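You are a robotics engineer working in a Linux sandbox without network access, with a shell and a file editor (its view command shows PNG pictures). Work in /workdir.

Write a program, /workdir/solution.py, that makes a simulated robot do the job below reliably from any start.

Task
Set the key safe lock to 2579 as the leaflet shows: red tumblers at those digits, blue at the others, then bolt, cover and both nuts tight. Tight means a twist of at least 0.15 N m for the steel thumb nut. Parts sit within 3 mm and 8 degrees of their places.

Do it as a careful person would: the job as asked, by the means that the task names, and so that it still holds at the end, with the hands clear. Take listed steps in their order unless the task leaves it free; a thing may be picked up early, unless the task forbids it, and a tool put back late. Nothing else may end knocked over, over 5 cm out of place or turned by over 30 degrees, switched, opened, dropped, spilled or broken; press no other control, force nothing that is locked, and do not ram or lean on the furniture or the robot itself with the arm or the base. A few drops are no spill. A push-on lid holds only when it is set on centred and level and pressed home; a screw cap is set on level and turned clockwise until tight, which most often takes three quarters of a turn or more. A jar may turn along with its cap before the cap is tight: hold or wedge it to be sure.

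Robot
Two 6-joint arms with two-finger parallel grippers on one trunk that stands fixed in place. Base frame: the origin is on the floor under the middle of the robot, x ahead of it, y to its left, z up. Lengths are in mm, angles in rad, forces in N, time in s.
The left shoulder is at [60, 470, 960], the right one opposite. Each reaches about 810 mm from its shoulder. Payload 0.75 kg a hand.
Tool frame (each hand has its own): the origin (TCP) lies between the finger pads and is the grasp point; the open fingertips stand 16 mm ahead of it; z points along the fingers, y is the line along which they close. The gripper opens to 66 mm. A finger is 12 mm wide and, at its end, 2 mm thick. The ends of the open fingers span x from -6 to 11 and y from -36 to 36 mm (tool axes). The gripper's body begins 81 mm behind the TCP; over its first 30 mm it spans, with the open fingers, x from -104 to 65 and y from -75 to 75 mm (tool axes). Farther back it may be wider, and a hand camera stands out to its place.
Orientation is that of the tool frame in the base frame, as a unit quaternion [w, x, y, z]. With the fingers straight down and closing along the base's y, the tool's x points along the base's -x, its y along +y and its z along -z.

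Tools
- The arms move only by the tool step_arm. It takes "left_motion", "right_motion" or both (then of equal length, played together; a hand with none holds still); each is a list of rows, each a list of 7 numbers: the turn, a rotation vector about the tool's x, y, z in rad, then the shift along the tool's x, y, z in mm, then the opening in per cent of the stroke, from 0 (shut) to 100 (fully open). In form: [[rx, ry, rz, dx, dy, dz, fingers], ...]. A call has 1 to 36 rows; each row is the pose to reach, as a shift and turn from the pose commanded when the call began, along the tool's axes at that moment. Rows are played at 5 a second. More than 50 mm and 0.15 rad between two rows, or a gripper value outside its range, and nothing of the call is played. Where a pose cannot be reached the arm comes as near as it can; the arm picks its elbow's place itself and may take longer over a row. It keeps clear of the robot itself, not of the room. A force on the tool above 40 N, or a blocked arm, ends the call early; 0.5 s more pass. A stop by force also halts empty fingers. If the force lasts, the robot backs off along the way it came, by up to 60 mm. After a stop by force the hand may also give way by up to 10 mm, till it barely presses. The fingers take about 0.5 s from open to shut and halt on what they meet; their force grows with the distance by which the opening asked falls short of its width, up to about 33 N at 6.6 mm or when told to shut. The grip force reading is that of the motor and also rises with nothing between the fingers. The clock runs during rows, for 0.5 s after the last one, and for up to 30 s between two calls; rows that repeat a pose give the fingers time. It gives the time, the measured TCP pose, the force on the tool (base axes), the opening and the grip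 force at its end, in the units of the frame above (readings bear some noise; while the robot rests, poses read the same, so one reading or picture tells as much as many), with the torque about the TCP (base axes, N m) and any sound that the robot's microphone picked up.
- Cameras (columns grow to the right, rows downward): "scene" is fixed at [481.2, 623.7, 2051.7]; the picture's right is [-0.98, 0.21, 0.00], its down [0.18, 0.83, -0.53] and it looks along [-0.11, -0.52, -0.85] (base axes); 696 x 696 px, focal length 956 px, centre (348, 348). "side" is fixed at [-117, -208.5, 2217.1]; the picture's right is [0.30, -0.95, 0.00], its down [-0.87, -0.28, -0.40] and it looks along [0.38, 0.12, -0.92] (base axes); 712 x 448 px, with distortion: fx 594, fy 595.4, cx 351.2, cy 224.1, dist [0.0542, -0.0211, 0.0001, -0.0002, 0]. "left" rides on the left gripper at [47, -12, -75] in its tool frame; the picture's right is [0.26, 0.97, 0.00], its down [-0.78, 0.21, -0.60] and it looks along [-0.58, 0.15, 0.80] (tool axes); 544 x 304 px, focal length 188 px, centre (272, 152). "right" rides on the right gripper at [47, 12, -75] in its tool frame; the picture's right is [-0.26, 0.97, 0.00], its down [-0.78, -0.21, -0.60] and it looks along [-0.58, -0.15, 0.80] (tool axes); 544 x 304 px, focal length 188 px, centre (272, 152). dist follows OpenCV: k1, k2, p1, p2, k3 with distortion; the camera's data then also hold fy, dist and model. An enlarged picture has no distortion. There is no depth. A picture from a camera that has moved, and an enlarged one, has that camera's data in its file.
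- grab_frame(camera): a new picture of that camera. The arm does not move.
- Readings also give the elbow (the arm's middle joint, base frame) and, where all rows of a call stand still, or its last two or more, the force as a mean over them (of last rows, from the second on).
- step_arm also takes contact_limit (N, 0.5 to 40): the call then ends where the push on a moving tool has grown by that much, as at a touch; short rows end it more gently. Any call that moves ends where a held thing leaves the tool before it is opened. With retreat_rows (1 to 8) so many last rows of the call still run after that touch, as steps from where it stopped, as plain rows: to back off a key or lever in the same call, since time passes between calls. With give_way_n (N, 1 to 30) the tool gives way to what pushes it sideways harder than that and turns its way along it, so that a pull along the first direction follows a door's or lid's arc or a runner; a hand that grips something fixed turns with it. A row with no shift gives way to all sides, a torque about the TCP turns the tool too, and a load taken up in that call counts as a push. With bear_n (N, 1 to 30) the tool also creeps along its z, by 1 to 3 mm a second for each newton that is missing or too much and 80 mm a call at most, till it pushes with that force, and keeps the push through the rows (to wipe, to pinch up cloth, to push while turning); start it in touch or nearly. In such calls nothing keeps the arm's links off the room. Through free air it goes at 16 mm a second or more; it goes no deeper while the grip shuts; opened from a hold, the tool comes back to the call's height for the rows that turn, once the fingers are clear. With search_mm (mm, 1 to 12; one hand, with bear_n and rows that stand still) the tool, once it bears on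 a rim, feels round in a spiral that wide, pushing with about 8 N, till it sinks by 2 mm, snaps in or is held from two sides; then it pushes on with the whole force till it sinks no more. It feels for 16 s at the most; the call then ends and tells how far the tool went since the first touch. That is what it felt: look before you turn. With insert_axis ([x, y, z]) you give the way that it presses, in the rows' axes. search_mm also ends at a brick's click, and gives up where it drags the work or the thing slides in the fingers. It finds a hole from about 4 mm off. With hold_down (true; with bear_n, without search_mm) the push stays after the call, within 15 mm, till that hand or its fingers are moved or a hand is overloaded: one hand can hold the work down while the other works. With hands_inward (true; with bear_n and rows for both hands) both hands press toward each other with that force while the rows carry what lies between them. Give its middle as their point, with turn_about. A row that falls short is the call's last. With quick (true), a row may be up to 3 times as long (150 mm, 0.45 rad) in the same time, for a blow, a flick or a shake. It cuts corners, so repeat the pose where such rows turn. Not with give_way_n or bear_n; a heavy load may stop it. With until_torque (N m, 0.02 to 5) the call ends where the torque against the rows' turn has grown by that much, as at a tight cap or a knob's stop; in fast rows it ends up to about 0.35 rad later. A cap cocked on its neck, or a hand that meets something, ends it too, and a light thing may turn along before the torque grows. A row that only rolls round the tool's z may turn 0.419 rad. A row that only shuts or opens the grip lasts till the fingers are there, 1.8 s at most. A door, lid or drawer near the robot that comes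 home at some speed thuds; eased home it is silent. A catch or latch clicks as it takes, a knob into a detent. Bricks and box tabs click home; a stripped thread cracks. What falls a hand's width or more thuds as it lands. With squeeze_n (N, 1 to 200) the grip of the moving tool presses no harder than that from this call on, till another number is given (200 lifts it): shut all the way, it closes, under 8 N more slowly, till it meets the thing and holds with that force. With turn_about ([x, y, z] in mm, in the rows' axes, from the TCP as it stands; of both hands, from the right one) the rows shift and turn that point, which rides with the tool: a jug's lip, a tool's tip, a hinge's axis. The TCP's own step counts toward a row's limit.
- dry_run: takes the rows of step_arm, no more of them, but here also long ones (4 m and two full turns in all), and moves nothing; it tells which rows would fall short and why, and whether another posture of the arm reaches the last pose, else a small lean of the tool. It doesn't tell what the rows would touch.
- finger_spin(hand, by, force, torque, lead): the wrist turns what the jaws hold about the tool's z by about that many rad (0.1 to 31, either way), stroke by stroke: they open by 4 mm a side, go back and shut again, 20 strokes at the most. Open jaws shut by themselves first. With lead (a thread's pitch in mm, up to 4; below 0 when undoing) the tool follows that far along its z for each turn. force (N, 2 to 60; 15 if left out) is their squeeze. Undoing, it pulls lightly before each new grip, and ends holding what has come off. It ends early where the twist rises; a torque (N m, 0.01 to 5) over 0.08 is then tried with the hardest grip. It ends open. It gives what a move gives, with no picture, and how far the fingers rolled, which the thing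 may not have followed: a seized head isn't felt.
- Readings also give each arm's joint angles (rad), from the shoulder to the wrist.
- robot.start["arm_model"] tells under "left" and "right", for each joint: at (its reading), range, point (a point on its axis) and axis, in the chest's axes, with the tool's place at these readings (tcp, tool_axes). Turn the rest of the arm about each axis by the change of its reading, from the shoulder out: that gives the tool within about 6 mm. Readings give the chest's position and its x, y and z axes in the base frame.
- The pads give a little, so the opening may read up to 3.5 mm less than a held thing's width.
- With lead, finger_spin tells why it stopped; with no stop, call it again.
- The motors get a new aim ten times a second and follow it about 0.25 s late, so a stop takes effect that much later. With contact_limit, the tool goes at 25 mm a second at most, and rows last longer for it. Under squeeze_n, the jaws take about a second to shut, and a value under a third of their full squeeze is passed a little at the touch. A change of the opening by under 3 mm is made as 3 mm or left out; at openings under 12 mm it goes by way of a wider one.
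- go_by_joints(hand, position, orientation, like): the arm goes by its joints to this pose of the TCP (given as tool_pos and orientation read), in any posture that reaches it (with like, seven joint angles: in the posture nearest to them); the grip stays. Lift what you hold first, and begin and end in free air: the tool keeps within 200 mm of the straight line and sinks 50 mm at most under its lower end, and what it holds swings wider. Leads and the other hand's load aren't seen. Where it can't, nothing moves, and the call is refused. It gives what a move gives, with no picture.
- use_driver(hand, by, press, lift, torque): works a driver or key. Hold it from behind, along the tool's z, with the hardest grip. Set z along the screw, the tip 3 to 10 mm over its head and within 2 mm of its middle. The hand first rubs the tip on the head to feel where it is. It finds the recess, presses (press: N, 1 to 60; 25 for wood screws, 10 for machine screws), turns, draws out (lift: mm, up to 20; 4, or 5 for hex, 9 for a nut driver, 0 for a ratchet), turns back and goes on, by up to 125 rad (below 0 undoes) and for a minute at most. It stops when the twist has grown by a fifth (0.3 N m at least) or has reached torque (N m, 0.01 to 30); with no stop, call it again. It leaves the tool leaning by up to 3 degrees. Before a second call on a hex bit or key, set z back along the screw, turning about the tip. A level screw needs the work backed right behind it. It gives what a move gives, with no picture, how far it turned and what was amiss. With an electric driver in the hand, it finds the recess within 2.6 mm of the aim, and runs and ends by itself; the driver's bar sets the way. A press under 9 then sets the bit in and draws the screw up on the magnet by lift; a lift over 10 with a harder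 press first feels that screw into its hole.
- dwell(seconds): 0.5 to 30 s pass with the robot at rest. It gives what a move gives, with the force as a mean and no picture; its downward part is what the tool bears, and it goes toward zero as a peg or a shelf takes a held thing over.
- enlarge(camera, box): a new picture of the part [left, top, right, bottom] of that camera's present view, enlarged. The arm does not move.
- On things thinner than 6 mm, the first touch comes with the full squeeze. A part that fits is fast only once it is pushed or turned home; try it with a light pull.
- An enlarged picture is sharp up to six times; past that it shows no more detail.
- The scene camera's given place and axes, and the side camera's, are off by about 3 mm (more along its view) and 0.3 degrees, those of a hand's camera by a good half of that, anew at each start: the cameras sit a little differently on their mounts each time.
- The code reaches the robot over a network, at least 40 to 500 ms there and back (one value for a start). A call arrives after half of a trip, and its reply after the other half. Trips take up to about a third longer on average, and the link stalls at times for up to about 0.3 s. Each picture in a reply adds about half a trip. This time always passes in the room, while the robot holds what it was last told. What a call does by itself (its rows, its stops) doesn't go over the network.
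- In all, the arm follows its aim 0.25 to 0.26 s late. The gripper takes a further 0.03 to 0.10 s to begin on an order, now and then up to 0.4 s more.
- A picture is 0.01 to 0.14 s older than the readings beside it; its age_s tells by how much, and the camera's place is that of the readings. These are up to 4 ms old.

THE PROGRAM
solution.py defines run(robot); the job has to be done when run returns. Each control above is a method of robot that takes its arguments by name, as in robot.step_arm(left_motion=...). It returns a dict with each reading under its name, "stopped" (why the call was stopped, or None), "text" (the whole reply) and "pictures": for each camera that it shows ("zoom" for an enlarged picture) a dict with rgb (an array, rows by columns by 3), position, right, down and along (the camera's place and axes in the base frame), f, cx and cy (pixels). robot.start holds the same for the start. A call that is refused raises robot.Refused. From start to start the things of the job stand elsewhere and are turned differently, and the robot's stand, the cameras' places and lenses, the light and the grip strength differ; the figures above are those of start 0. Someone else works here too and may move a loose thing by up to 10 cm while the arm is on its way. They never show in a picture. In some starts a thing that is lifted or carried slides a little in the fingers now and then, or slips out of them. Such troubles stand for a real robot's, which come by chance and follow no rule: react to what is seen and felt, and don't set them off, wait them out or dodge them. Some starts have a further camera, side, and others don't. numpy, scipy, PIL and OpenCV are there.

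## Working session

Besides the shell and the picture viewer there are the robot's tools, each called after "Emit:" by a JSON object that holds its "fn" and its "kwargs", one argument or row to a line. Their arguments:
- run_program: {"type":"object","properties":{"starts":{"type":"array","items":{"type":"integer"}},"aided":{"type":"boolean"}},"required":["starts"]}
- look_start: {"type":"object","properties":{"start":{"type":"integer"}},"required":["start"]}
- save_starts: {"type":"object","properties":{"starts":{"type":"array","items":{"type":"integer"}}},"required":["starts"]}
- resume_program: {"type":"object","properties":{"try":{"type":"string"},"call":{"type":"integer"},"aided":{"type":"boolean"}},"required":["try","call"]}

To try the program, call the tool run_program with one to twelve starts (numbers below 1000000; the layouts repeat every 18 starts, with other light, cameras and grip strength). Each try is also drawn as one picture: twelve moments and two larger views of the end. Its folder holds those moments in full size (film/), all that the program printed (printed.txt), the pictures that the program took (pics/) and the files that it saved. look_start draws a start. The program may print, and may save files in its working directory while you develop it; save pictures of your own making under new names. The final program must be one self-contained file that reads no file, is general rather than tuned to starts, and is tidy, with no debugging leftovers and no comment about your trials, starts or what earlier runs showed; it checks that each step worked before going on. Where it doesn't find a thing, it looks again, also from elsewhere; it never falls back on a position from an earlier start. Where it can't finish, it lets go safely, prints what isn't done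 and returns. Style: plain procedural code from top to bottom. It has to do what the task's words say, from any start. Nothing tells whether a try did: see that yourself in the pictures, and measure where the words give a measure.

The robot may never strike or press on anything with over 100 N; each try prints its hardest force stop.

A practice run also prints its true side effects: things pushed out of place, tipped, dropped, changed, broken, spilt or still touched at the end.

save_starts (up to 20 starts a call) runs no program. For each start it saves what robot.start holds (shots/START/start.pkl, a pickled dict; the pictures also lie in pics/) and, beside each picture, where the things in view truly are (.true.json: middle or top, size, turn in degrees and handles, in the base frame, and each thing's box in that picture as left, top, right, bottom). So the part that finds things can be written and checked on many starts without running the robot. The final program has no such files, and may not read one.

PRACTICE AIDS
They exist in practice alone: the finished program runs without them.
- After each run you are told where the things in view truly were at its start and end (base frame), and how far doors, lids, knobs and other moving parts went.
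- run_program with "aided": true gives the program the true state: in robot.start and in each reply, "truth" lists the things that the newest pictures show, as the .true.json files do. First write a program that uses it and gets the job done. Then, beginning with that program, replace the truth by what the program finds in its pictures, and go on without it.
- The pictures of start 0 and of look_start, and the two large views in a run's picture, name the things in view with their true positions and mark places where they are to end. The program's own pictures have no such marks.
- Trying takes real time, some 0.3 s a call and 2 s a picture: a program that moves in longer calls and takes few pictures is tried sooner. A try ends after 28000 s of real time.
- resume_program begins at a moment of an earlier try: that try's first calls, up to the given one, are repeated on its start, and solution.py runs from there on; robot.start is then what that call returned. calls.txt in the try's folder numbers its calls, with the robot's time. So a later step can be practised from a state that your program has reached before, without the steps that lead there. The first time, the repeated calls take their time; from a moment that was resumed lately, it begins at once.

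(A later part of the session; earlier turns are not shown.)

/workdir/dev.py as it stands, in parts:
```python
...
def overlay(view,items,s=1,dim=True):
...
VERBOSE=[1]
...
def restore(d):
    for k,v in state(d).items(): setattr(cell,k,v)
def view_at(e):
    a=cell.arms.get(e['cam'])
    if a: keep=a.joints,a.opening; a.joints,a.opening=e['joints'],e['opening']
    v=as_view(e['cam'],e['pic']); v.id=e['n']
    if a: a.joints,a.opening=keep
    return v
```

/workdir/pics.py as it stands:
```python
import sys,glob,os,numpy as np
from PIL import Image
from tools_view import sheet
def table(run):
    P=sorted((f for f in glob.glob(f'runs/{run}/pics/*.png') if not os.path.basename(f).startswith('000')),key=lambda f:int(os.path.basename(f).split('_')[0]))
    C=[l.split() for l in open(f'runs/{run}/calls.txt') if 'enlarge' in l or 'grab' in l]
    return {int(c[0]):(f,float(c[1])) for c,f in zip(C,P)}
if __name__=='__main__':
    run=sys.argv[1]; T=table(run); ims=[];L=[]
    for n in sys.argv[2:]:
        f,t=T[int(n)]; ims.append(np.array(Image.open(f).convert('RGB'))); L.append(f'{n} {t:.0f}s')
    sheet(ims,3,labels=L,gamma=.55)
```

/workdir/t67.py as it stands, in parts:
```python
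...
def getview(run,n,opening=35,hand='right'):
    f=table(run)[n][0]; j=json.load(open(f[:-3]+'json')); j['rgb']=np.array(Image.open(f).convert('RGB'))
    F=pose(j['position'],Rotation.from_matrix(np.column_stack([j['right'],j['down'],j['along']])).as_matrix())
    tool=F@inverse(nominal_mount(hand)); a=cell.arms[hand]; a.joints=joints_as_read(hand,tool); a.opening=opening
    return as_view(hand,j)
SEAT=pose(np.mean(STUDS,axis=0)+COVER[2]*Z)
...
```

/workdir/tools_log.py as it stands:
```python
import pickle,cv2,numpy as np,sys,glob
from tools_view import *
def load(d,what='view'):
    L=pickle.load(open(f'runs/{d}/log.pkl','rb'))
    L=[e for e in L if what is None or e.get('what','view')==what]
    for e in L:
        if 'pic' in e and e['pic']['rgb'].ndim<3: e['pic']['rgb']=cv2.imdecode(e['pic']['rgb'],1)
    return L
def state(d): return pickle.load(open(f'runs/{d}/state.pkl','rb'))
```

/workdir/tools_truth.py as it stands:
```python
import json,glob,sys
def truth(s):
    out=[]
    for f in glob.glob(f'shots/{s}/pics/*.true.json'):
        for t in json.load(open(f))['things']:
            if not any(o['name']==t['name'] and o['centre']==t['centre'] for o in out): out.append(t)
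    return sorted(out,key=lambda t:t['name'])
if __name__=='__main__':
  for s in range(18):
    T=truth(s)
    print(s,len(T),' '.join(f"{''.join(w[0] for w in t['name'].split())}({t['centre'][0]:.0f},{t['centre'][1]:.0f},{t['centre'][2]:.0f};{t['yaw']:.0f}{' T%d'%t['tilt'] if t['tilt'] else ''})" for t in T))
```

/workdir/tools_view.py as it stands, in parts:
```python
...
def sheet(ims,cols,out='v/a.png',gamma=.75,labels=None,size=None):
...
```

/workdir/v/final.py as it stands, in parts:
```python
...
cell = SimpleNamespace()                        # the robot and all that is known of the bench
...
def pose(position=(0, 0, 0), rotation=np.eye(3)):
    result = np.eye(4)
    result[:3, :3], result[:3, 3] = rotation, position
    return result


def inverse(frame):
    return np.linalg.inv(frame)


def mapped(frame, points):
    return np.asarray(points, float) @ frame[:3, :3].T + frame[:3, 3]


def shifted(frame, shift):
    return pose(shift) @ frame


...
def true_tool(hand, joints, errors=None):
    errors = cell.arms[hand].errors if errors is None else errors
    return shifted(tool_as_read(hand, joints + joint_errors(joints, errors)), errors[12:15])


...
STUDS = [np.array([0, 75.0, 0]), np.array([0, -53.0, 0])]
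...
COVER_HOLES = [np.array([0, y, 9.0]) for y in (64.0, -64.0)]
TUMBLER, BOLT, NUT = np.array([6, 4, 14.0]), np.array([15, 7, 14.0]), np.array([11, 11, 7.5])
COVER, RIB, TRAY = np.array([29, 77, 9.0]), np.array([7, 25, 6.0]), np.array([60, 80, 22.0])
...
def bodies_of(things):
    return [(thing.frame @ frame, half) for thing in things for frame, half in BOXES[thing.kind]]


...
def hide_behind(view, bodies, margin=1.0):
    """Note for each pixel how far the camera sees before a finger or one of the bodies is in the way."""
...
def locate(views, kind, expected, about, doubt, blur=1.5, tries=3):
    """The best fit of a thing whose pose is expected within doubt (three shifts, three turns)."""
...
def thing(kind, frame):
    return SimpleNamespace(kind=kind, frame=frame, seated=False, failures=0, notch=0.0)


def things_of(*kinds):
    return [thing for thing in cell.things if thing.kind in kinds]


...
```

View /workdir/v/a.png

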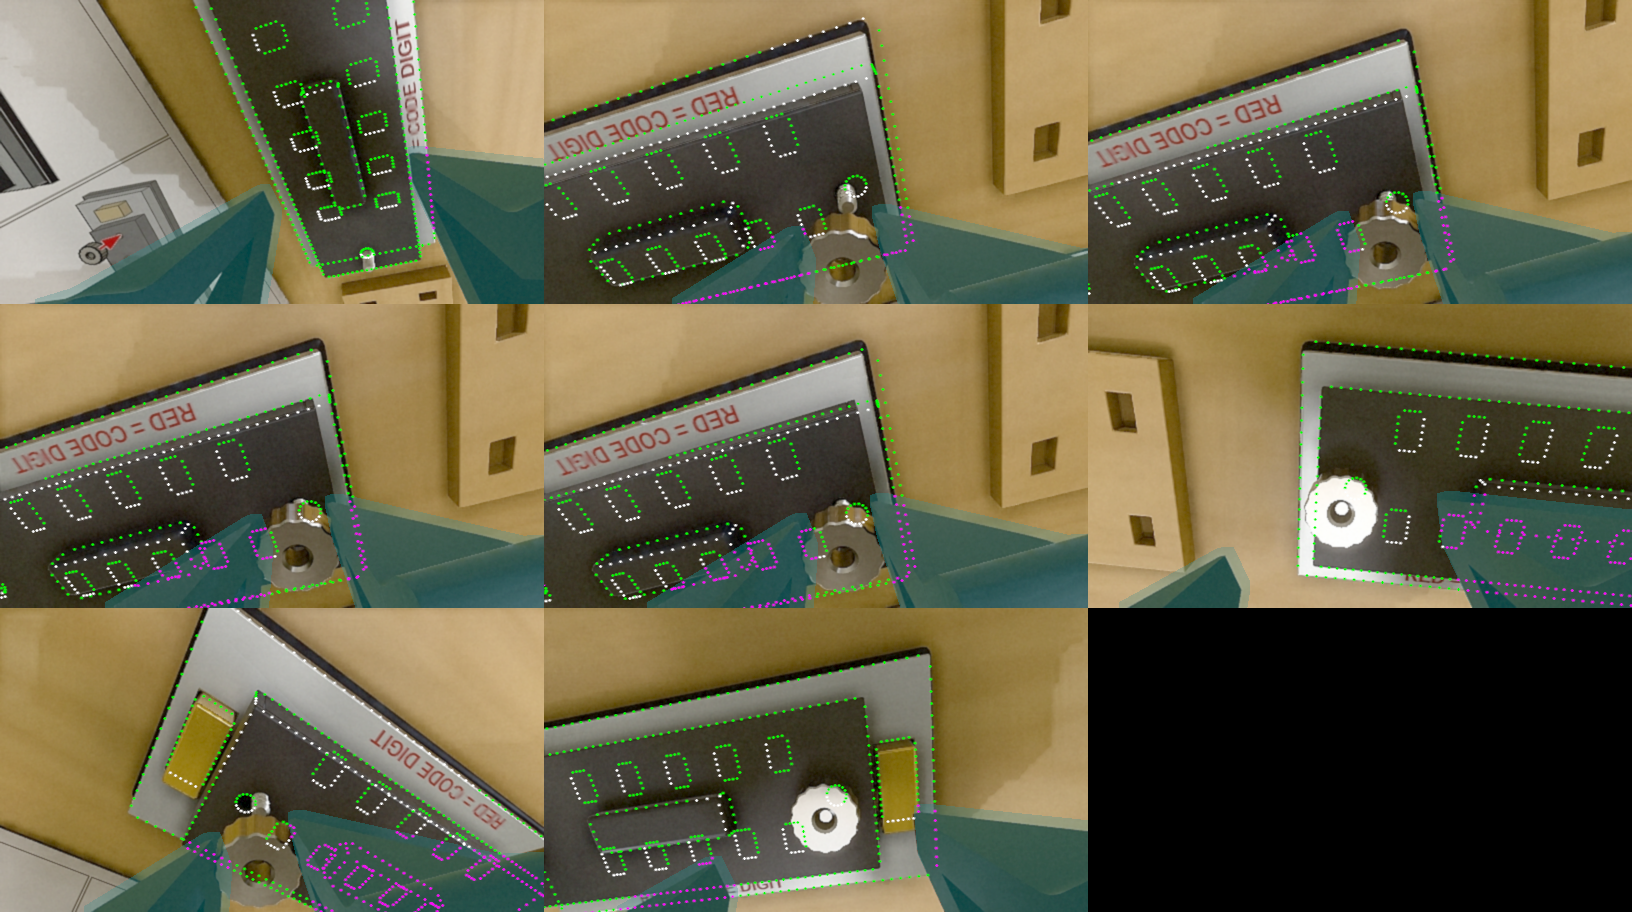

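```bash
cd /workdir && cat dev.py; cat t66.py | head -50; sed -n 110,358p src/30_vision.py
```

```text
import glob,pickle,cv2,numpy as np
for f in sorted(glob.glob('/workdir/src/*.py')): exec(compile(open(f).read(),f,'exec'))
from tools_view import sheet
from tools_log import load
def fresh():
    cell.wood={c:(175,130,68) for c in ("left","right","scene")}
    cell.arms={h:SimpleNamespace(errors=np.zeros(21),grip=66,joints=np.zeros(6),opening=66,sightings=[],finger_ends=None) for h in SIDE}
def view_of(e):
    if e['cam'] in SIDE: a=cell.arms[e['cam']]; a.joints=e['joints']; a.opening=e['opening']
    return as_view(e['cam'],e['pic'])
def overlay(view,items,s=1,dim=True):
    im=view.rgb.copy()
    if dim: im[view.depth<1]=im[view.depth<1]*.7+[0,30,30]
    im=cv2.resize(np.clip(im,0,255).astype(np.uint8),None,fx=s,fy=s,interpolation=cv2.INTER_CUBIC)
    for edges,frame in items:
        if isinstance(edges,str): edges=EDGES[edges]
        p,_,_,o=facing(view,edges,frame)
        if not len(p): continue
        uv,d=project(view,mapped(frame,p)); ok=in_sight(view,uv[None],d[None])[0]
        for (u,v),k,oo in zip(uv,ok,o):
            if abs(u)<2000 and abs(v)<2000: cv2.circle(im,(int((u*s-.5)*16),int((v*s-.5)*16)),12,((0,255,0) if oo else (255,255,255)) if k else (255,0,255),-1,cv2.LINE_AA,4)
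    return im
fresh()
def trace(*a):
    if VERBOSE: print(*a)
VERBOSE=[1]
def plot(panels,out='v/a.png',W=1700,H=190,marks=None):
    im=np.full((H*len(panels),W,3),255,np.uint8)
    for k,series in enumerate(panels):
        cv2.line(im,(0,k*H+H//2),(W,k*H+H//2),(200,200,200)); cv2.line(im,(0,k*H),(W,k*H),(0,0,0))
        for i,(y,c) in enumerate(zip(series,[(200,0,0),(0,0,220),(0,150,0)])):
            y=np.array(y,float); m=np.abs(y).max()+1e-9
            P=np.c_[np.linspace(60,W-10,len(y)),k*H+H/2-y/m*(H/2-6)].astype(np.int32)
            cv2.polylines(im,[P],False,c,1,cv2.LINE_AA)
            for p in P: cv2.circle(im,tuple(p),2,c,-1)
            cv2.putText(im,'%.3g'%m,(2,k*H+15+15*i),0,.45,c,1,cv2.LINE_AA)
            for j,t in (marks or {}).items(): cv2.putText(im,t,(int(P[j,0]),k*H+H-4),0,.45,(0,0,0),1,cv2.LINE_AA)
    cv2.imwrite(out,im)
from tools_log import state
from tools_truth import truth as _truth
np.set_printoptions(precision=2,suppress=True,linewidth=170)
NAMES={'red tumbler':'red','blue tumbler':'blue','brass latch bolt':'bolt','black lock cover':'cover','steel thumb nut':'nut','tumbler block':'block','key tray':'tray','key safe door':'door'}
DOORS={0:(423,-146),1:(373,-196),2:(373,-96),3:(373,-96),4:(423,-46),5:(473,4),6:(373,-146),7:(373,-146),16:(373,-146),8:(373,4),9:(373,-196),10:(373,-196),11:(373,-196),12:(373,-196),13:(473,-96),14:(423,-146),15:(423,-296),17:(473,-146)}
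def true_frame(t):
    k=NAMES[t['name']]; c=np.array(t['centre'],float); yaw=np.radians(t['yaw'])
    if k=='door': return pose([c[0],c[1],933])
    if k=='cover': return pose([c[0],c[1],c[2]-7],turn(Z*(yaw+np.pi/2)))
    if k in('block','tray'): return pose([c[0],c[1],912.5 if k=='block' else 927],turn(Z*(yaw+np.pi/2)))
    if k=='nut': return pose([c[0],c[1],c[2]+.5])
    if k in('red','blue') and c[2]<910: return pose(c,turn(Z*(yaw))@ON_WIDE_FACE)
    if k in('red','blue') and c[2]<912: return pose(c,turn(Z*(yaw+np.pi/2))@ON_NARROW_FACE)
    return pose(c,turn(Z*(yaw+np.pi/2)))
def true_things(s,door=None):
    M=np.eye(4) if door is None else door@inverse(pose([*DOORS[s%18],933]))
    return [thing(NAMES[t['name']],M@true_frame(t)) for t in _truth(s%18) if t['name'] in NAMES and t['name']!='key safe door']
def restore(d):
    for k,v in state(d).items(): setattr(cell,k,v)
def view_at(e):
    a=cell.arms.get(e['cam'])
    if a: keep=a.joints,a.opening; a.joints,a.opening=e['joints'],e['opening']
    v=as_view(e['cam'],e['pic']); v.id=e['n']
    if a: a.joints,a.opening=keep
    return v
from dev import *
import sys
VERBOSE.clear()
for run in sys.argv[1:]:
    A=load(run,None); restore(run); k=0; seen=set()
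    for e in A:
        if e['what']=='view' and e['tag']=='door_as_seen/line_up' and e['held'] and e['held'][0]=='nut':
            cell.things=[SimpleNamespace(**t) for t in e['things']]; cell.door=things_of('door')[0]
            cell.arms[e['cam']].errors=e['errors']; v=view_at(e)
            tool=true_tool(e['cam'],e['joints']); nut=tool@e['held'][1]
            si=int(np.argmin([np.linalg.norm(mapped(cell.door.frame,s)[:2]-nut[:2,3]) for s in STUDS])); stud=STUDS[si]
            if (si,k) in seen or sum(1 for a in seen if a[0]==si)>=3: continue
            seen.add((si,k)); k+=1
            F=[f for f in A if f['what']=='fit' and f['n']==e['n']][0]
            cover=things_of('cover')[0]; place=mapped(cell.door.frame,stud)
            held=[t for t in cell.things if t.kind=='nut' and not t.seated]
            hide_behind(v,obstacles(*held,cell.door,cover)+bodies_of([cell.door])[2:]+bodies_of([thing('nut',nut)]),1.5)
            c=locate([v],'cover',cover.frame,pose(place),[1.5,1.5,1.5,0.008,0.008,0.008],1.0)
            door2=c.frame@inverse(cover.frame)@cell.door.frame
            top=stud+31*Z
            print(run,e['n'],'stud',si,'roll %.1f'%e['joints'][5],'door %.2f %3.0f'%(F['share'],F['length']),'cover %.2f %3.0f'%(c.share,c.length),'door',mapped(F['frame'],top)-mapped(cell.door.frame,top),'diff',mapped(door2,top)-mapped(F['frame'],top))


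def take(camera, points=None, margin=0):
    """A new picture, enlarged to the points and a margin of pixels round them."""
    if points is None:
        reply = cell.robot.grab_frame(camera=camera)
    else:
        whole = plain_view(camera)
        pixels = project(whole, points)[0]
        low = np.clip(pixels.min(0) - margin, 0, np.subtract(whole.size, 40))
        high = np.clip(pixels.max(0) + margin, low + 40, whole.size)
        reply = cell.robot.enlarge(camera=camera, box=[float(value) for value in (*low, *high)])
    return as_view(camera, reply["pictures"][camera if points is None else "zoom"])


def plain_view(camera, picture=None):
    """The geometry of a picture; by default, that of the camera's whole picture from where it is now."""
    picture = picture or cell.cameras[camera]
    return SimpleNamespace(camera=camera, frame=camera_frame(camera, picture), focal=picture["f"],
                           centre=np.array([picture["cx"], picture["cy"]]), size=picture["rgb"].shape[1::-1])


def as_view(camera, picture):
    view = plain_view(camera, picture)
    view.rgb = cv2.GaussianBlur(picture["rgb"].astype(np.float32), (0, 0), 0.7)
    view.colours, view.directions = colour_maps(view.rgb, cell.wood[camera]), direction_field(view.rgb)
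    view.depth = view.fingers = np.full(view.rgb.shape[:2], 1e4, np.float32)
    if camera in SIDE:
        view.joints, view.opening = cell.arms[camera].joints.copy(), cell.arms[camera].opening
        mask_fingers(view)
    return view


def project(view, points):
    """Pixel and depth of points."""
    local = (points - view.frame[:3, 3].astype(points.dtype)) @ view.frame[:3, :3].astype(points.dtype)
    depth = np.maximum(local[..., 2], 1)
    return local[..., :2] * (view.focal / depth[..., None]) + view.centre.astype(points.dtype), depth


def sample(image, pixels, blend=cv2.INTER_LINEAR):
    """The image at an array of pixels, with zero outside it."""
    return cv2.remap(image, (pixels - 0.5).astype(np.float32), None, blend)


def mask_fingers(view):
    tool = view.frame @ inverse(camera_mount(view.camera))
    for sign, heights in product((-1, 1), ((0, 52), (52, 68), (68, 80))):
        corners = [[x, sign * (view.opening / 2 + y), TIP[2] - height]
                   for height in heights for x, y in product(*finger_section(height))]
        pixels = project(view, mapped(tool, corners))[0]
        cv2.fillConvexPoly(view.fingers, cv2.convexHull(pixels.astype(np.int32)), 0)


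def hide_behind(view, bodies, margin=1.0):
    """Note for each pixel how far the camera sees before a finger or one of the bodies is in the way."""
    width, height = view.size
    pixels = np.mgrid[2:height:4, 2:width:4][::-1].transpose(1, 2, 0)
    rays = np.dstack([(pixels - view.centre) / view.focal, np.ones(pixels.shape[:2])]) @ view.frame[:3, :3].T
    depth = np.full(pixels.shape[:2], 1e4, np.float32)
    for frame, half in bodies:
        origin, way = mapped(inverse(frame), view.frame[:3, 3]), rays @ frame[:3, :3] + 1e-9
        middle, spread = -origin / way, np.abs((half + margin) / way)
        enter, leave = (middle - spread).max(-1), (middle + spread).min(-1)
        depth = np.where((enter < leave) & (enter > 0), np.minimum(depth, enter), depth).astype(np.float32)
    reach = 1 + 2 * int(1.5 + margin * view.focal / 100 * (view.camera in SIDE))
    view.depth = np.minimum(cv2.resize(depth, view.size, interpolation=cv2.INTER_NEAREST),
                            cv2.erode(view.fingers, np.ones((reach, reach), np.uint8)))


def in_sight(view, pixels, depth):
    return sample(view.depth, pixels, cv2.INTER_NEAREST) > depth - 1


def colour_maps(rgb, wood):
    """From 0 to 1, how well each pixel fits each colour, judged against that of the bench."""
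    red, green, blue = (np.log(rgb + 8) - np.log(np.float32(wood) + 8)).transpose(2, 0, 1)
    redder, yellower = red - green, green - blue
    margins = {"red": redder - 0.35 - 0.25 * yellower.clip(-0.6, 0),
               "blue": np.minimum(0.9 * redder.clip(-0.3, 0) - yellower - 0.5, 0.2 - redder),
               "brass": np.minimum(yellower + 0.9 * green - 0.3, 0.4 - redder), "dark": -0.55 - green,
               "grey": np.minimum(np.minimum(-0.2 - 2 * redder, 0.8 + yellower), green + 0.7)}
    return {colour: np.clip(0.5 + 4 * margin, 0, 1) for colour, margin in margins.items()}


def direction_field(rgb):
    """The direction of the picture's edges, as cosine and sine of twice their normal's angle."""
    logs = np.log(rgb + 15)
    across, down = cv2.Sobel(logs, cv2.CV_32F, 1, 0) / 8, cv2.Sobel(logs, cv2.CV_32F, 0, 1) / 8
    field = np.dstack([(across ** 2 - down ** 2).sum(2), (2 * across * down).sum(2)])
    return field / ((across ** 2 + down ** 2).sum(2) + 0.03 ** 2)[..., None]


# ---------------------------------------------------------------- matching shapes to pictures

def facing(view, edges, frame):
    """The edge points on the camera's side of the shape, moved out to their rounded outline."""
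    sight = unit(mapped(inverse(frame), view.frame[:3, 3]) - edges[:, :3])
    faces = np.column_stack([(edges[:, 6:9] * sight).sum(1), (edges[:, 9:12] * sight).sum(1)])
    outward, across = unit(edges[:, 6:9] + edges[:, 9:12]), unit(np.cross(edges[:, 3:6], sight))
    across *= np.sign((across * outward).sum(1, keepdims=True))
    outline = faces.min(1) < 0.1
    seen = faces.max(1) > 0.1
    points = edges[:, :3] + edges[:, 12:13] * np.where(outline[:, None], across, outward)
    return points[seen], edges[seen, 3:6], edges[seen, 13], outline[seen]


def colour_share(views, colour, points):
    """For each row of points, the share of its sightings that have this colour."""
    total, seen = np.zeros(len(points)), np.zeros(len(points))
    for view, part in product(views, np.array_split(np.arange(len(points)), len(points) // 30000 + 1)):
        pixels, depth = project(view, points[part])
        visible = in_sight(view, pixels, depth)
        total[part] += (sample(view.colours[colour], pixels) * visible).mean(1)
        seen[part] += visible.mean(1)
    return total / (seen + 0.1)


def filled(views, kind, frames):
    """How far things in these poses would show their colour where they should."""
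    if kind not in SPOTS:
        return np.ones(len(frames))
    colour, spots = SPOTS[kind]
    turns = np.eye(3) if kind == "nut" else frames[:, :3, :3].transpose(0, 2, 1)     # steel is grey where it faces up
    return colour_share(views, colour, spots @ turns + frames[:, None, :3, 3])


def edge_agreement(views, kind, frames, blur, count):
    """For each of the poses, how well the thing's edges run along those in the views."""
    edges = EDGES[kind][np.unique(np.linspace(0, len(EDGES[kind]) - 1, count).astype(int))].astype(np.float32)
    total, seen = np.zeros(len(frames)), np.zeros(len(frames))
    for view in views:
        pixels, depth = project(view, frames[:, :3, 3])
        inside = np.flatnonzero(np.all((pixels > -150) & (pixels < np.add(view.size, 150)), axis=1))
        if not len(inside):
            continue
        width = max(0.7, blur * view.focal / np.median(depth[inside]))
        field = cv2.GaussianBlur(view.directions, (0, 0), width) * np.float32(max(1, width / 1.3))
        for part in np.array_split(inside, len(inside) // 2000 + 1):
            turns, places = frames[part, :3, :3].transpose(0, 2, 1), frames[part, None, :3, 3]
            sight = unit(view.frame[:3, 3].astype(np.float32) - places) @ frames[part, :3, :3]
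            front = np.maximum(sight @ edges[:, 6:9].T, sight @ edges[:, 9:12].T)[:, 0] > 0.1
            points = edges[:, :3] @ turns + places
            pixels, depth = project(view, points)
            along, down = np.moveaxis(project(view, points + edges[:, 3:6] @ turns)[0] - pixels, 2, 0)
            found = sample(field, pixels)
            match = found[..., 0] * (down ** 2 - along ** 2) - found[..., 1] * 2 * along * down
            visible = front & in_sight(view, pixels, depth)
            total[part] += (np.minimum(match / (along ** 2 + down ** 2 + 1e-6), 1) * visible).sum(1)
            seen[part] += visible.sum(1)
    return total / (seen + 0.25 * len(edges))


def agreement(views, kind, frames, blur, count=60):
    """For each of the poses, how well the thing's edges and colour agree with the views."""
    frames = np.asarray(frames, np.float32)
    return edge_agreement(views, kind, frames, blur, count) + 0.6 * (np.sqrt(filled(views, kind, frames)) - 1)


def edge_targets(view, edges, frame, reach):
    """Where the picture's nearest clear edge lies across each edge point, within reach (mm)."""
    points, tangents, lengths, outline = facing(view, edges, frame)
    pixels, depth = project(view, mapped(frame, points))
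    seen = in_sight(view, pixels[None], depth[None])[0] if len(points) else []
    if not np.any(seen):
        return None
    points, tangents, lengths, outline, pixels, depth = (v[seen] for v in (points, tangents, lengths, outline,
                                                                         pixels, depth))
    along = unit(project(view, mapped(frame, points + 0.1 * tangents))[0] - pixels)
    normals = along[:, ::-1] * [-1, 1]
    scale = view.focal / np.median(depth)
    span = max(1.5, reach * scale)
    steps = np.arange(-span - 1.5, span + 1.6, 0.5)
    lines = pixels[:, None] + normals[:, None] * steps[:, None]
    profile = sum(sample(view.rgb, lines + shift * along[:, None]) for shift in (-1.5, 0, 1.5)) / 3
    slope = np.linalg.norm(profile[:, 2:] - profile[:, :-2], axis=2)
    before, here, after = slope[:, :-2], slope[:, 1:-1], slope[:, 2:]
    level = cv2.blur(np.linalg.norm(profile, axis=2), (9, 1))[:, 2:-2] + 30
    free = in_sight(view, lines, depth[:, None])[:, 2:-2]
    strength = here / level * ((here >= before) & (here > after) & free)
    best = np.arange(len(points)), (np.sqrt(strength) * np.exp(-(steps[2:-2] / span) ** 2)).argmax(1)
    offset = steps[2:-2][best[1]] + 0.25 * ((after - before) / (2 * here - before - after + 1e-6))[best].clip(-1, 1)
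    return SimpleNamespace(view=view, points=points, normals=normals, pixels=pixels + normals * offset[:, None],
                           lengths=lengths, scale=scale, outline=outline,
                           trust=np.clip((strength[best] - 0.008) / 0.04, 0, 1))


def misfit(targets, frame):
    """Distance in mm of each edge point from its target."""
    pixels = project(targets.view, mapped(frame, targets.points))[0]
    return ((pixels - targets.pixels) * targets.normals).sum(1) / targets.scale


def varied(frame, about, changes):
    """The poses that result from shifts and turns, given in the axes of another pose, about its origin."""
    changes = np.atleast_2d(changes)
    moves = np.tile(np.eye(4), (len(changes), 1, 1))
    moves[:, :3, :3], moves[:, :3, 3] = Rotation.from_rotvec(changes[:, 3:]).as_matrix(), changes[:, :3]
    return about @ moves @ (inverse(about) @ frame)


def fit(views, edges, expected, about, doubt, change=np.zeros(6), reaches=(2.0, 1.2, 0.8, 0.5)):
    """Vary a pose within its doubt until its edges lie on the edges in the views."""
    result = SimpleNamespace(frame=varied(expected, about, change)[0], share=0.0, length=0.0, change=change)
    nudges = np.array([0.01] * 3 + [1e-4] * 3)
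    for reach in reaches:
        found = [targets for targets in (edge_targets(view, edges, result.frame, reach) for view in views) if targets]
        if not found:
            break
        trust, lengths = (np.concatenate([getattr(targets, name) for targets in found])
                          for name in ("trust", "lengths"))
        noise = np.concatenate([np.hypot(np.where(targets.outline, 0.08, 0.16), 0.4 / targets.scale)
                                for targets in found]) + 0.3 * (len(views) > 1)
        for _ in range(3):
            errors, *others = (np.concatenate([misfit(targets, frame) for targets in found])
                               for frame in varied(expected, about, change + np.diag(nudges, -1)[:, :6]))
            slopes = (others - errors).T / nudges
            weights = trust * lengths / 6 / noise ** 2 / (1 + (errors / np.maximum(noise, reach / 4)) ** 2)
            information = slopes.T @ (slopes * weights[:, None])
            change = change - np.linalg.solve(information + np.diag(doubt ** -2),
                                              slopes.T @ (weights * errors) + change / doubt ** 2)
        matched = (lengths * (trust > 0.2) * (np.abs(errors) < 2.2 * noise)).sum()
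        result = SimpleNamespace(frame=varied(expected, about, change)[0], share=matched / lengths.sum(),
                                 length=matched, change=change, information=information, found=found)
    return result


def locate(views, kind, expected, about, doubt, blur=1.5, tries=3):
    """The best fit of a thing whose pose is expected within doubt (three shifts, three turns)."""
    doubt, draw = np.array(doubt, float), np.random.default_rng(0).standard_normal
    changes = draw((4000, 6)) * doubt
    for shrink, softness in ((0.2, blur), (0.07, blur * 0.7), (0, blur * 0.5)):
        scores = (agreement(views, kind, varied(expected, about, changes), softness, 100)
                  - 0.003 * ((changes / doubt) ** 2).sum(1))
        best = changes[np.argsort(-scores)]
        leaders = best[spaced(varied(expected, about, best[:400]), kind, 1.5 * blur, 25)]
        changes = np.vstack([leaders, np.repeat(leaders, 60, 0) + draw((60 * len(leaders), 6)) * doubt * shrink])
    fits = [fit(views, EDGES[kind], expected, about, doubt, change) for change in leaders[:tries]]
    return max(fits, key=lambda result: result.share - 0.004 * ((result.change / doubt) ** 2).sum())


def spaced(frames, kind, distance, count):
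    """Indices of those poses that differ from all earlier chosen ones by the distance at some corner."""
    corners = (CORNERS * BOXES[kind][0][1]) @ frames[:, :3, :3].transpose(0, 2, 1) + frames[:, None, :3, 3]
    chosen, left = [], np.arange(len(frames))
    while len(left) and len(chosen) < count:
        chosen.append(left[0])
        left = left[np.linalg.norm(corners[left] - corners[left[0]], axis=2).max(1) > distance]
    return chosen
```

```bash
cd /workdir && cat src/40_travel.py; grep -h -B3 "home left nut\|home right nut" runs/02[34]_start*/trace.txt | grep "home .* nut" | cut -c1-120
```

```text
# ---------------------------------------------------------------- keeping clear

BENCH_BODY = box([600, 0, BENCH - 53], [500, 1500, 50])
LOW_THINGS = box([600, 0, BENCH], [500, 1500, 32])      # stands for whatever may lie about unseen
FINGERS_DOWN = np.diag([-1.0, 1.0, -1.0])


def obstacles(*but):
    return [BENCH_BODY] + bodies_of(thing for thing in cell.things if not any(thing is other for other in but))


def surface_points(kind):
    shares = np.array([p for p in product((-1, -0.5, 0, 0.5, 1), repeat=3) if abs(p[0]) + abs(p[1]) + abs(p[2]) >= 2])
    return np.vstack([mapped(frame, shares * half) for frame, half in BOXES[kind]])


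def riding_points(hand):
    """The points of the hand and of what it holds, with the room that they need."""
    arm = cell.arms[hand]
    points, room = hand_points(round(max(arm.opening, arm.grip)))
    if arm.held:
        load = mapped(arm.hold, surface_points(arm.held.kind))
        points, room = np.vstack([points, load]), np.r_[room, np.zeros(len(load))]
    return points, room


def travel(hand, goal):
    """Rise, cross over all things and come down to the goal. Returns whether the hand got there."""
    arm = cell.arms[hand]
    other = "left" if hand == "right" else "right"
    if not cell.arms[other].parked and goal is not arm.parking:
        park(other)
    points, room = riding_points(hand)
    bodies = obstacles(arm.held) + [LOW_THINGS]

    def gap(joints):
        return clearance(true_tool(hand, joints), points, room, bodies)

    lifts = [next((lift for lift in range(0, 200, 8) if gap(raised(hand, joints, lift)) >= 20), 0)
             for joints in (arm.aim, goal)]
    for extra in (0, 15, 35, 60, 100, 150, 220):
        start, end = raised(hand, arm.aim, lifts[0] + extra), raised(hand, goal, lifts[1] + extra)
        if all(gap(joints) >= 16 for joints in in_steps(hand, [start, end], 12, 0.06)):
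            arm.parked = arm.shaken = False
            return play(hand, in_steps(hand, [arm.aim, start, start, end, end], 40) + in_steps(hand, [end, goal], 15)
                        + [goal])
    return False


def park(hand):
    cell.arms[hand].parked = travel(hand, cell.arms[hand].parking)


# ---------------------------------------------------------------- looking from several sides

def viewpoints(hand, target, distance):
    """Postures in free air from which the hand's camera looks down on the target from this distance."""
    points, room = riding_points(hand)
    bodies = obstacles(cell.arms[hand].held) + [LOW_THINGS]
    leans = [np.zeros(3)] + [turn(Z * way) @ X * lean for way in np.arange(8) * np.pi / 4 for lean in (0.35, 0.75)]
    found = []
    for yaw, lean, aside in product(np.arange(10) * np.pi / 5, leans, (0.22, 0.55)):
        rotation = turn(lean) @ turn(Z * yaw) @ FINGERS_DOWN
        sight = unit(np.array([-aside, -0.08 * SIDE[hand], 1]))
        tool = pose(target - rotation @ (nominal_mount(hand)[:3, 3] + distance * sight), rotation)
        joints = joints_for(hand, tool)
        if (rotation @ sight)[2] < -0.7 and slack(joints) > 0.03 and clearance(tool, points, room, bodies, 35) > 30:
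            found.append(joints)
    return found


def tour(hand, places, distance, count):
    """Yield views of the places from postures that differ well and together show the most of them."""
    arm = cell.arms[hand]
    if arm.grip < STROKE and not arm.held:
        set_fingers(hand, STROKE)
    probe, options = plain_view(hand), []
    probe.opening, probe.fingers = arm.opening, np.full(probe.size[::-1], 1e4, np.float32)
    mask_fingers(probe)
    probe.depth = cv2.erode(probe.fingers, np.ones((9, 9), np.uint8))
    for joints in viewpoints(hand, places.mean(0), distance):
        probe.frame = true_tool(hand, joints) @ camera_mount(hand)
        options.append((joints, in_sight(probe, *project(probe, places[None]))[0], probe.frame[:3, 3]))
    times_seen, used = np.zeros(len(places)), []

    def worth(option):
        joints, visible, eye = option
        novelty = min([np.linalg.norm(eye - other[2]) / distance + np.abs(joints - other[0]).sum() / 8
                       for other in used], default=1)
        return (visible * 0.5 ** times_seen).sum() * novelty / (8 + np.abs(joints - arm.aim).max())

    while options and len(used) < count:
        best = options.pop(int(np.argmax([worth(option) for option in options])))
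        if best[1].any() and travel(hand, best[0]):
            used.append(best)
            times_seen += best[1]
            yield take(hand, places[best[1]], 12)
[910 1777s] home left nut 0.83 95.26 [-0.02  0.05  1.2   0.1   9.04  0.02] [0.91]
[1098 2113s] home right nut 0.88 101.18 [ 0.1   0.23  1.5  -5.74  5.11  0.  ] [0.91]
[1482 2195s] home left nut 0.86 97.02 [ 0.17  0.2   1.37  0.27  3.82 -0.01] [0.91]
[1628 2458s] home right nut 0.86 97.66 [ 0.05  0.15  1.7   4.77  4.41 -0.  ] [0.91]
[827 1665s] home left nut 0.8 92.31 [-0.17  0.14  1.28 -5.85 11.68 -0.  ] [0.91]
[1006 1995s] home right nut 0.76 86.47 [-0.03  0.47  1.56 -2.26  5.54  0.  ] [0.91]
[875 1766s] home left nut 0.89 102.38 [-0.21  0.13  1.83 -5.54 -0.01 -0.01] [0.91]
[1075 2132s] home right nut 0.84 94.7 [-0.09  0.37  1.82 -3.38  2.76  0.  ] [0.91]
[1200 2341s] home left nut 0.74 83.36 [0.09 0.1  1.43 0.77 5.21 0.  ] [0.91]
[1433 2794s] home right nut 0.8 92.3 [-0.14  0.21  1.37 -1.85  4.02 -0.  ] [0.91]
[750 1569s] home left nut 0.82 95.26 [-0.03  0.16  1.11 -3.36  7.29 -0.01] [0.91]
[952 1943s] home right nut 0.79 90.55 [ 0.15  0.2   1.52 -3.13  3.09 -0.04] [0.91]
[1192 1658s] home left nut 0.81 93.43 [-0.01 -0.04  1.67 -1.67  6.59 -0.02] [0.91]
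[1353 1946s] home right nut 0.8 90.55 [-0.09  0.24  1.46 -1.15  7.64 -0.  ] [0.91]
[955 1690s] home left nut 0.92 107.81 [-0.31  0.22  0.99 -0.83  4.23  0.  ] [0.91]
[1156 2038s] home right nut 0.83 93.5 [ 0.12  0.22  1.3  -3.02  9.58 -0.01] [0.91]
[822 1583s] home left nut 0.88 100.62 [-0.2   0.18  1.18 -3.35  6.84 -0.  ] [0.91]
[1009 1940s] home right nut 0.84 97.1 [-0.06  0.08  1.21 -1.87  7.47 -0.  ] [0.91]
[847 1577s] home left nut 0.69 76.81 [ 0.11 -0.05  1.8   5.16  8.67  0.01] [0.79]
[973 1829s] home right nut 0.84 97.02 [ 0.04 -0.1   0.98 -4.15 10.29  0.02] [0.91]
[833 1445s] home left nut 0.66 70.26 [-0.17 -0.32  2.08  8.06 -0.05 -0.  ] [0.91]
[1060 2151s] home left nut 0.77 87.05 [ 0.07 -0.27  1.87  6.98  2.19 -0.02] [0.38]
[1207 2461s] home right nut 0.81 93.58 [-0.14 -0.03  1.3   1.86  1.08 -0.01] [0.91]
[829 1601s] home left nut 0.91 106.61 [-0.2   0.03  1.53 -6.49  0.02 -0.  ] [0.91]
[1043 1987s] home right nut 0.91 104.21 [-0.36 -0.05  1.2  10.09  5.93  0.01] [0.91]
[910 1707s] home left nut 0.79 91.19 [-0.09  0.19  1.27 -0.02 13.38  0.02] [0.91]
[1105 2084s] home right nut 0.55 63.37 [  0.42   2.94   1.9  -22.74   7.79   0.01] [0.91]
[1119 2117s] home right nut 0.93 342.16 [ 0.42 -0.27 -0.27  5.7   5.26 -0.  ] [0.97]
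[843 1883s] home left nut 0.83 95.19 [ 0.   -0.01  1.29  1.47 10.94 -0.01] [0.91]
[1020 2248s] home right nut 0.8 90.47 [-0.18 -0.07  1.04 12.14 11.31 -0.  ] [0.91]
[702 1206s] home left nut 0.82 94.7 [-0.12  0.07  1.52 -2.59  4.34 -0.02] [0.91]
[918 1545s] home right nut 0.78 89.91 [0.08 0.08 1.2  0.88 8.86 0.01] [0.91]
[820 1577s] home left nut 0.85 99.42 [-0.18  0.12  1.47  0.82  7.   -0.01] [0.91]
[1325 2869s] home right nut 0.75 85.27 [-0.04  0.22  1.25 -1.54  6.32  0.  ] [0.91]
[795 1367s] home left nut 0.75 84.55 [ 0.13 -0.11  1.14  7.25  7.62  0.01] [0.91]
[956 1649s] home right nut 0.73 83.36 [ 0.11  0.19  1.58  2.11  8.47 -0.01] [0.91]
[1131 2134s] home left nut 0.84 311.51 [ 0.14 -0.36  0.95  2.61 -1.18 -0.01] [0.96]
[1350 2515s] home right nut 0.8 91.67 [-0.18  0.16  1.82  2.35  5.52 -0.02] [0.91]
[1577 2408s] home left nut 0.76 71.13 [ 0.07  0.03  2.96 -5.39 -0.34 -0.01] [0.91]
[1789 2729s] home right nut 0.82 94.7 [ 0.11  0.02  1.42  0.28  3.59 -0.01] [0.91]
[970 1961s] home left nut 0.75 84.09 [ 0.1  -0.03  2.21  9.43  1.43 -0.01] [0.49]
[1126 2261s] home right nut 0.85 98.22 [-0.15 -0.18  1.21  0.83  3.55 -0.01] [0.91]
[896 1674s] home left nut 0.66 73.31 [-0.29 -0.46  1.79 11.74 -2.37 -0.02] [0.9]
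[1171 2144s] home right nut 0.85 99.42 [-0.03 -0.03  1.47  5.53  5.39 -0.04] [0.91]
[983 1741s] home left nut 0.66 68.41 [-0.3  -0.37  2.81 10.82 -3.13  0.  ] [0.9]
[2854 3855s] home right nut 0.88 308.35 [-0.19  0.5   0.25  0.49  0.01  0.  ] [0.97]
```

```bash
cd /workdir && cat > t70.py <<'E'
from dev import *
import sys
VERBOSE.clear()
def measure(v,cover,nut,place):
    hide_behind(v,bodies_of([thing('nut',nut)]),1.5)
    c=locate([v],'cover',cover,pose(place),[3,3,1.5,0.008,0.008,0.015],1.0)
    hide_behind(v,[])
    exp=pose(np.r_[nut[:2,3],c.frame[2,3]+COVER[2]+NUT[2]])
    n=locate([v],'nut',exp,exp,[3,3,0.3,0.003,0.003,0.003],1.0)
    local=mapped(inverse(c.frame),n.frame[:3,3])
    off=min((local-h for h in COVER_HOLES),key=lambda d:np.hypot(*d[:2]))
    return c,n,off
if __name__=='__main__':
  for run in sys.argv[1:]:
    A=load(run,None); restore(run)
    for e in A:
        if e['what']=='view' and e['tag']=='door_as_seen/check_seat':
            cell.things=[SimpleNamespace(**t) for t in e['things']]; cell.door=things_of('door')[0]
            nuts=[t for t in things_of('nut') if t.seated]
            if not nuts: continue
            cell.arms[e['cam']].errors=e['errors']; v=view_at(e)
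            tool=true_tool(e['cam'],e['joints']); nut=min(nuts,key=lambda t:np.linalg.norm((t.frame-tool)[:2,3]))
            c,n,off=measure(v,things_of('cover')[0].frame,nut.frame,nut.frame[:3,3])
            print(run,e['n'],'cover %.2f %3.0f nut %.2f %3.0f'%(c.share,c.length,n.share,n.length),c.change[:3],'off',off[:2],flush=True)
E
cat > t71.py <<'E'
from t67 import *
from t70 import measure
ims=[]
for n,op,stud in [(1331,50,0),(2119,50,1)]:
    v=getview('030_start45',n,op); door=pose([373,-204,933])
    hide_behind(v,[])
    c=locate([v],'cover',door@SEAT,v.frame,[8,8,8,.05,.05,.05],2.5,8)
    d0=c.frame@inverse(SEAT)
    hide_behind(v,[])
    e=d0@pose(STUDS[stud]+(2*COVER[2]+NUT[2])*Z)
    nut=locate([v],'nut',e,e,[5,5,1,.003,.003,.003],1.0,6)
    print(n,nut.share,nut.change)
    cov=shifted(c.frame,nut.change[:3]*[1,1,0])
    c,nn,off=measure(v,cov,nut.frame,nut.frame[:3,3])
    print(n,'cover %.2f %3.0f nut %.2f %3.0f'%(c.share,c.length,nn.share,nn.length),c.change[:3],'off',off[:2])
    ims.append(overlay(v,[('cover',c.frame),('nut',nn.frame)]))
sheet(ims,2,gamma=.6)
E
python t71.py; python t70.py $(ls runs | grep '^02[34]_')
```

```text
1331 0.9576585287245186 [-4.62  3.65  0.43  0.    0.   -0.  ]
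1331 cover 0.96 268 nut 0.94 107 [ 4.62 -3.61 -0.09] off [-3.85  3.79]
2119 0.902241589705189 [-5.    3.55  1.   -0.   -0.   -0.  ]
2119 cover 0.98 432 nut 0.55  62 [ 5.   -3.56 -0.  ] off [-5.44  4.44]
023_start25 909 cover 0.97 239 nut 0.85  98 [ 0.13 -0.1   1.03] off [0.52 0.18]
023_start25 1097 cover 0.82 343 nut 0.88 101 [-0.11 -0.29 -0.07] off [0.62 0.26]
023_start27 1481 cover 1.00 242 nut 0.84  97 [-0.82  2.83  0.34] off [-0.17  2.87]
023_start27 1627 cover 0.90 375 nut 0.77  88 [-0.43  0.31  0.07] off [0.04 0.68]
023_start32 826 cover 0.94 249 nut 0.69  79 [-0.48  3.66 -0.17] off [0.44 4.17]
023_start32 1005 cover 0.79 314 nut 0.69  80 [ 0.07  0.76 -0.42] off [0.66 0.71]
023_start34 874 cover 0.97 221 nut 0.83  95 [0.23 0.52 0.5 ] off [0.53 0.82]
023_start34 1074 cover 0.86 350 nut 0.84  95 [0.06 1.21 0.07] off [0.28 0.78]
023_start35 1199 cover 0.98 184 nut 0.68  78 [-0.05 -0.76  0.59] off [ 0.82 -0.74]
023_start35 1432 cover 0.73 295 nut 0.58  67 [-0.64 -0.72 -0.  ] off [ 0.95 -0.67]
023_start37 749 cover 0.89 309 nut 0.70  82 [-0.38  3.54  0.49] off [0.46 3.76]
023_start37 951 cover 0.90 348 nut 0.65  75 [-0.23  0.41 -0.62] off [0.82 0.21]
023_start38 1191 cover 0.94 247 nut 0.70  80 [-0.87  4.41  0.41] off [-0.27  4.32]
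023_start38 1352 cover 0.79 322 nut 0.80  92 [ 0.35  0.7  -0.22] off [0.77 0.49]
023_start39 954 cover 0.94 371 nut 0.75  88 [-0.54  3.21  1.18] off [0.8  4.03]
023_start39 1155 cover 0.80 317 nut 0.79  90 [-0.18  0.15 -0.31] off [0.39 0.4 ]
023_start54 821 cover 0.90 295 nut 0.89 102 [0.05 3.31 0.37] off [0.87 3.96]
023_start54 1008 cover 0.79 318 nut 0.65  75 [ 0.22 -0.76 -0.63] off [ 1.06 -0.52]
023_start58 846 cover 0.98 289 nut 0.70  80 [-1.17  2.38 -1.51] off [-0.26  0.29]
023_start58 972 cover 0.82 345 nut 0.66  76 [-0.5  -0.5  -1.02] off [-0.78  0.45]
023_start59 832 cover 0.99 328 nut 0.61  67 [ 0.27  1.23 -1.36] off [-0.52 -0.33]
023_start62 1059 cover 0.92 226 nut 0.80  92 [-0.19  0.08 -0.44] off [0.03 0.38]
023_start62 1206 cover 0.79 326 nut 0.67  77 [-1.69 -1.68 -0.77] off [-0.28  0.86]
024_start20 828 cover 0.95 340 nut 0.79  92 [-0.41  3.74  0.9 ] off [0.47 4.01]
024_start20 1042 cover 0.82 410 nut 0.85  99 [-0.32 -0.21  0.24] off [0.37 0.59]
024_start42 909 cover 1.00 270 nut 0.69  79 [-0.29  0.41  0.98] off [0.62 0.72]
024_start42 1104 cover 0.90 397 nut 0.60  69 [-0.82  0.88 -0.44] off [-0.06  0.74]
024_start46 842 cover 0.89 281 nut 0.69  79 [-0.19  2.53  0.51] off [0.18 2.4 ]
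024_start46 1019 cover 0.82 362 nut 0.60  69 [-0.05  0.03 -0.39] off [0.86 0.33]
024_start47 701 cover 0.80 338 nut 0.59  69 [-0.33  2.16 -0.33] off [0.5  2.34]
024_start47 917 cover 0.88 342 nut 0.44  50 [-0.91 -0.24 -0.9 ] off [ 0.15 -0.29]
024_start48 819 cover 0.82 309 nut 0.66  77 [-0.77  1.83  0.24] off [0.21 2.  ]
024_start48 1324 cover 0.78 316 nut 0.57  64 [-0.62  0.37 -0.42] off [0.43 0.58]
024_start51 794 cover 0.83 263 nut 0.58  67 [-0.8   1.18 -0.57] off [0.29 1.29]
024_start51 955 cover 0.91 301 nut 0.64  74 [-1.78 -0.37 -0.9 ] off [-0.04 -0.55]
024_start53 1113 cover 0.49 167 nut 0.54  64 [ 3.45  1.39 -1.41] off [5.57 2.42]
024_start53 1114 cover 0.46 244 nut 0.87 101 [4.94 0.29 0.64] off [6.24 1.35]
024_start53 1349 cover 0.80 327 nut 0.74  84 [-1.03  0.37  0.45] off [-0.66  0.29]
024_start67 1576 cover 0.86 258 nut 0.45  43 [-0.24  4.2  -0.39] off [ 0.01 -4.98]
024_start67 1788 cover 0.79 323 nut 0.65  75 [ 0.07 -0.98  0.25] off [-0.67  0.66]
024_start76 969 cover 1.00 244 nut 0.77  87 [-0.28  1.26 -0.71] off [-0.24 -0.71]
024_start76 1125 cover 0.86 406 nut 0.67  78 [ 0.07  0.33 -0.19] off [-0.76 -0.27]
024_start77 895 cover 0.96 249 nut 0.61  69 [2.18 1.15 1.11] off [-1.09 -0.35]
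024_start77 1170 cover 0.88 402 nut 0.77  89 [-0.36 -1.02  0.63] off [-0.11  0.84]
024_start95 982 cover 1.00 266 nut 0.62  67 [-0.54  0.63 -0.62] off [-0.04  0.86]
024_start95 2833 cover 0.93 307 nut 0.38  36 [-0.63 -0.3  -1.09] off [-0.08  0.84]
024_start95 2834 cover 0.55 285 nut 0.49  46 [-0.98 -1.08  0.77] off [0.54 0.55]
```

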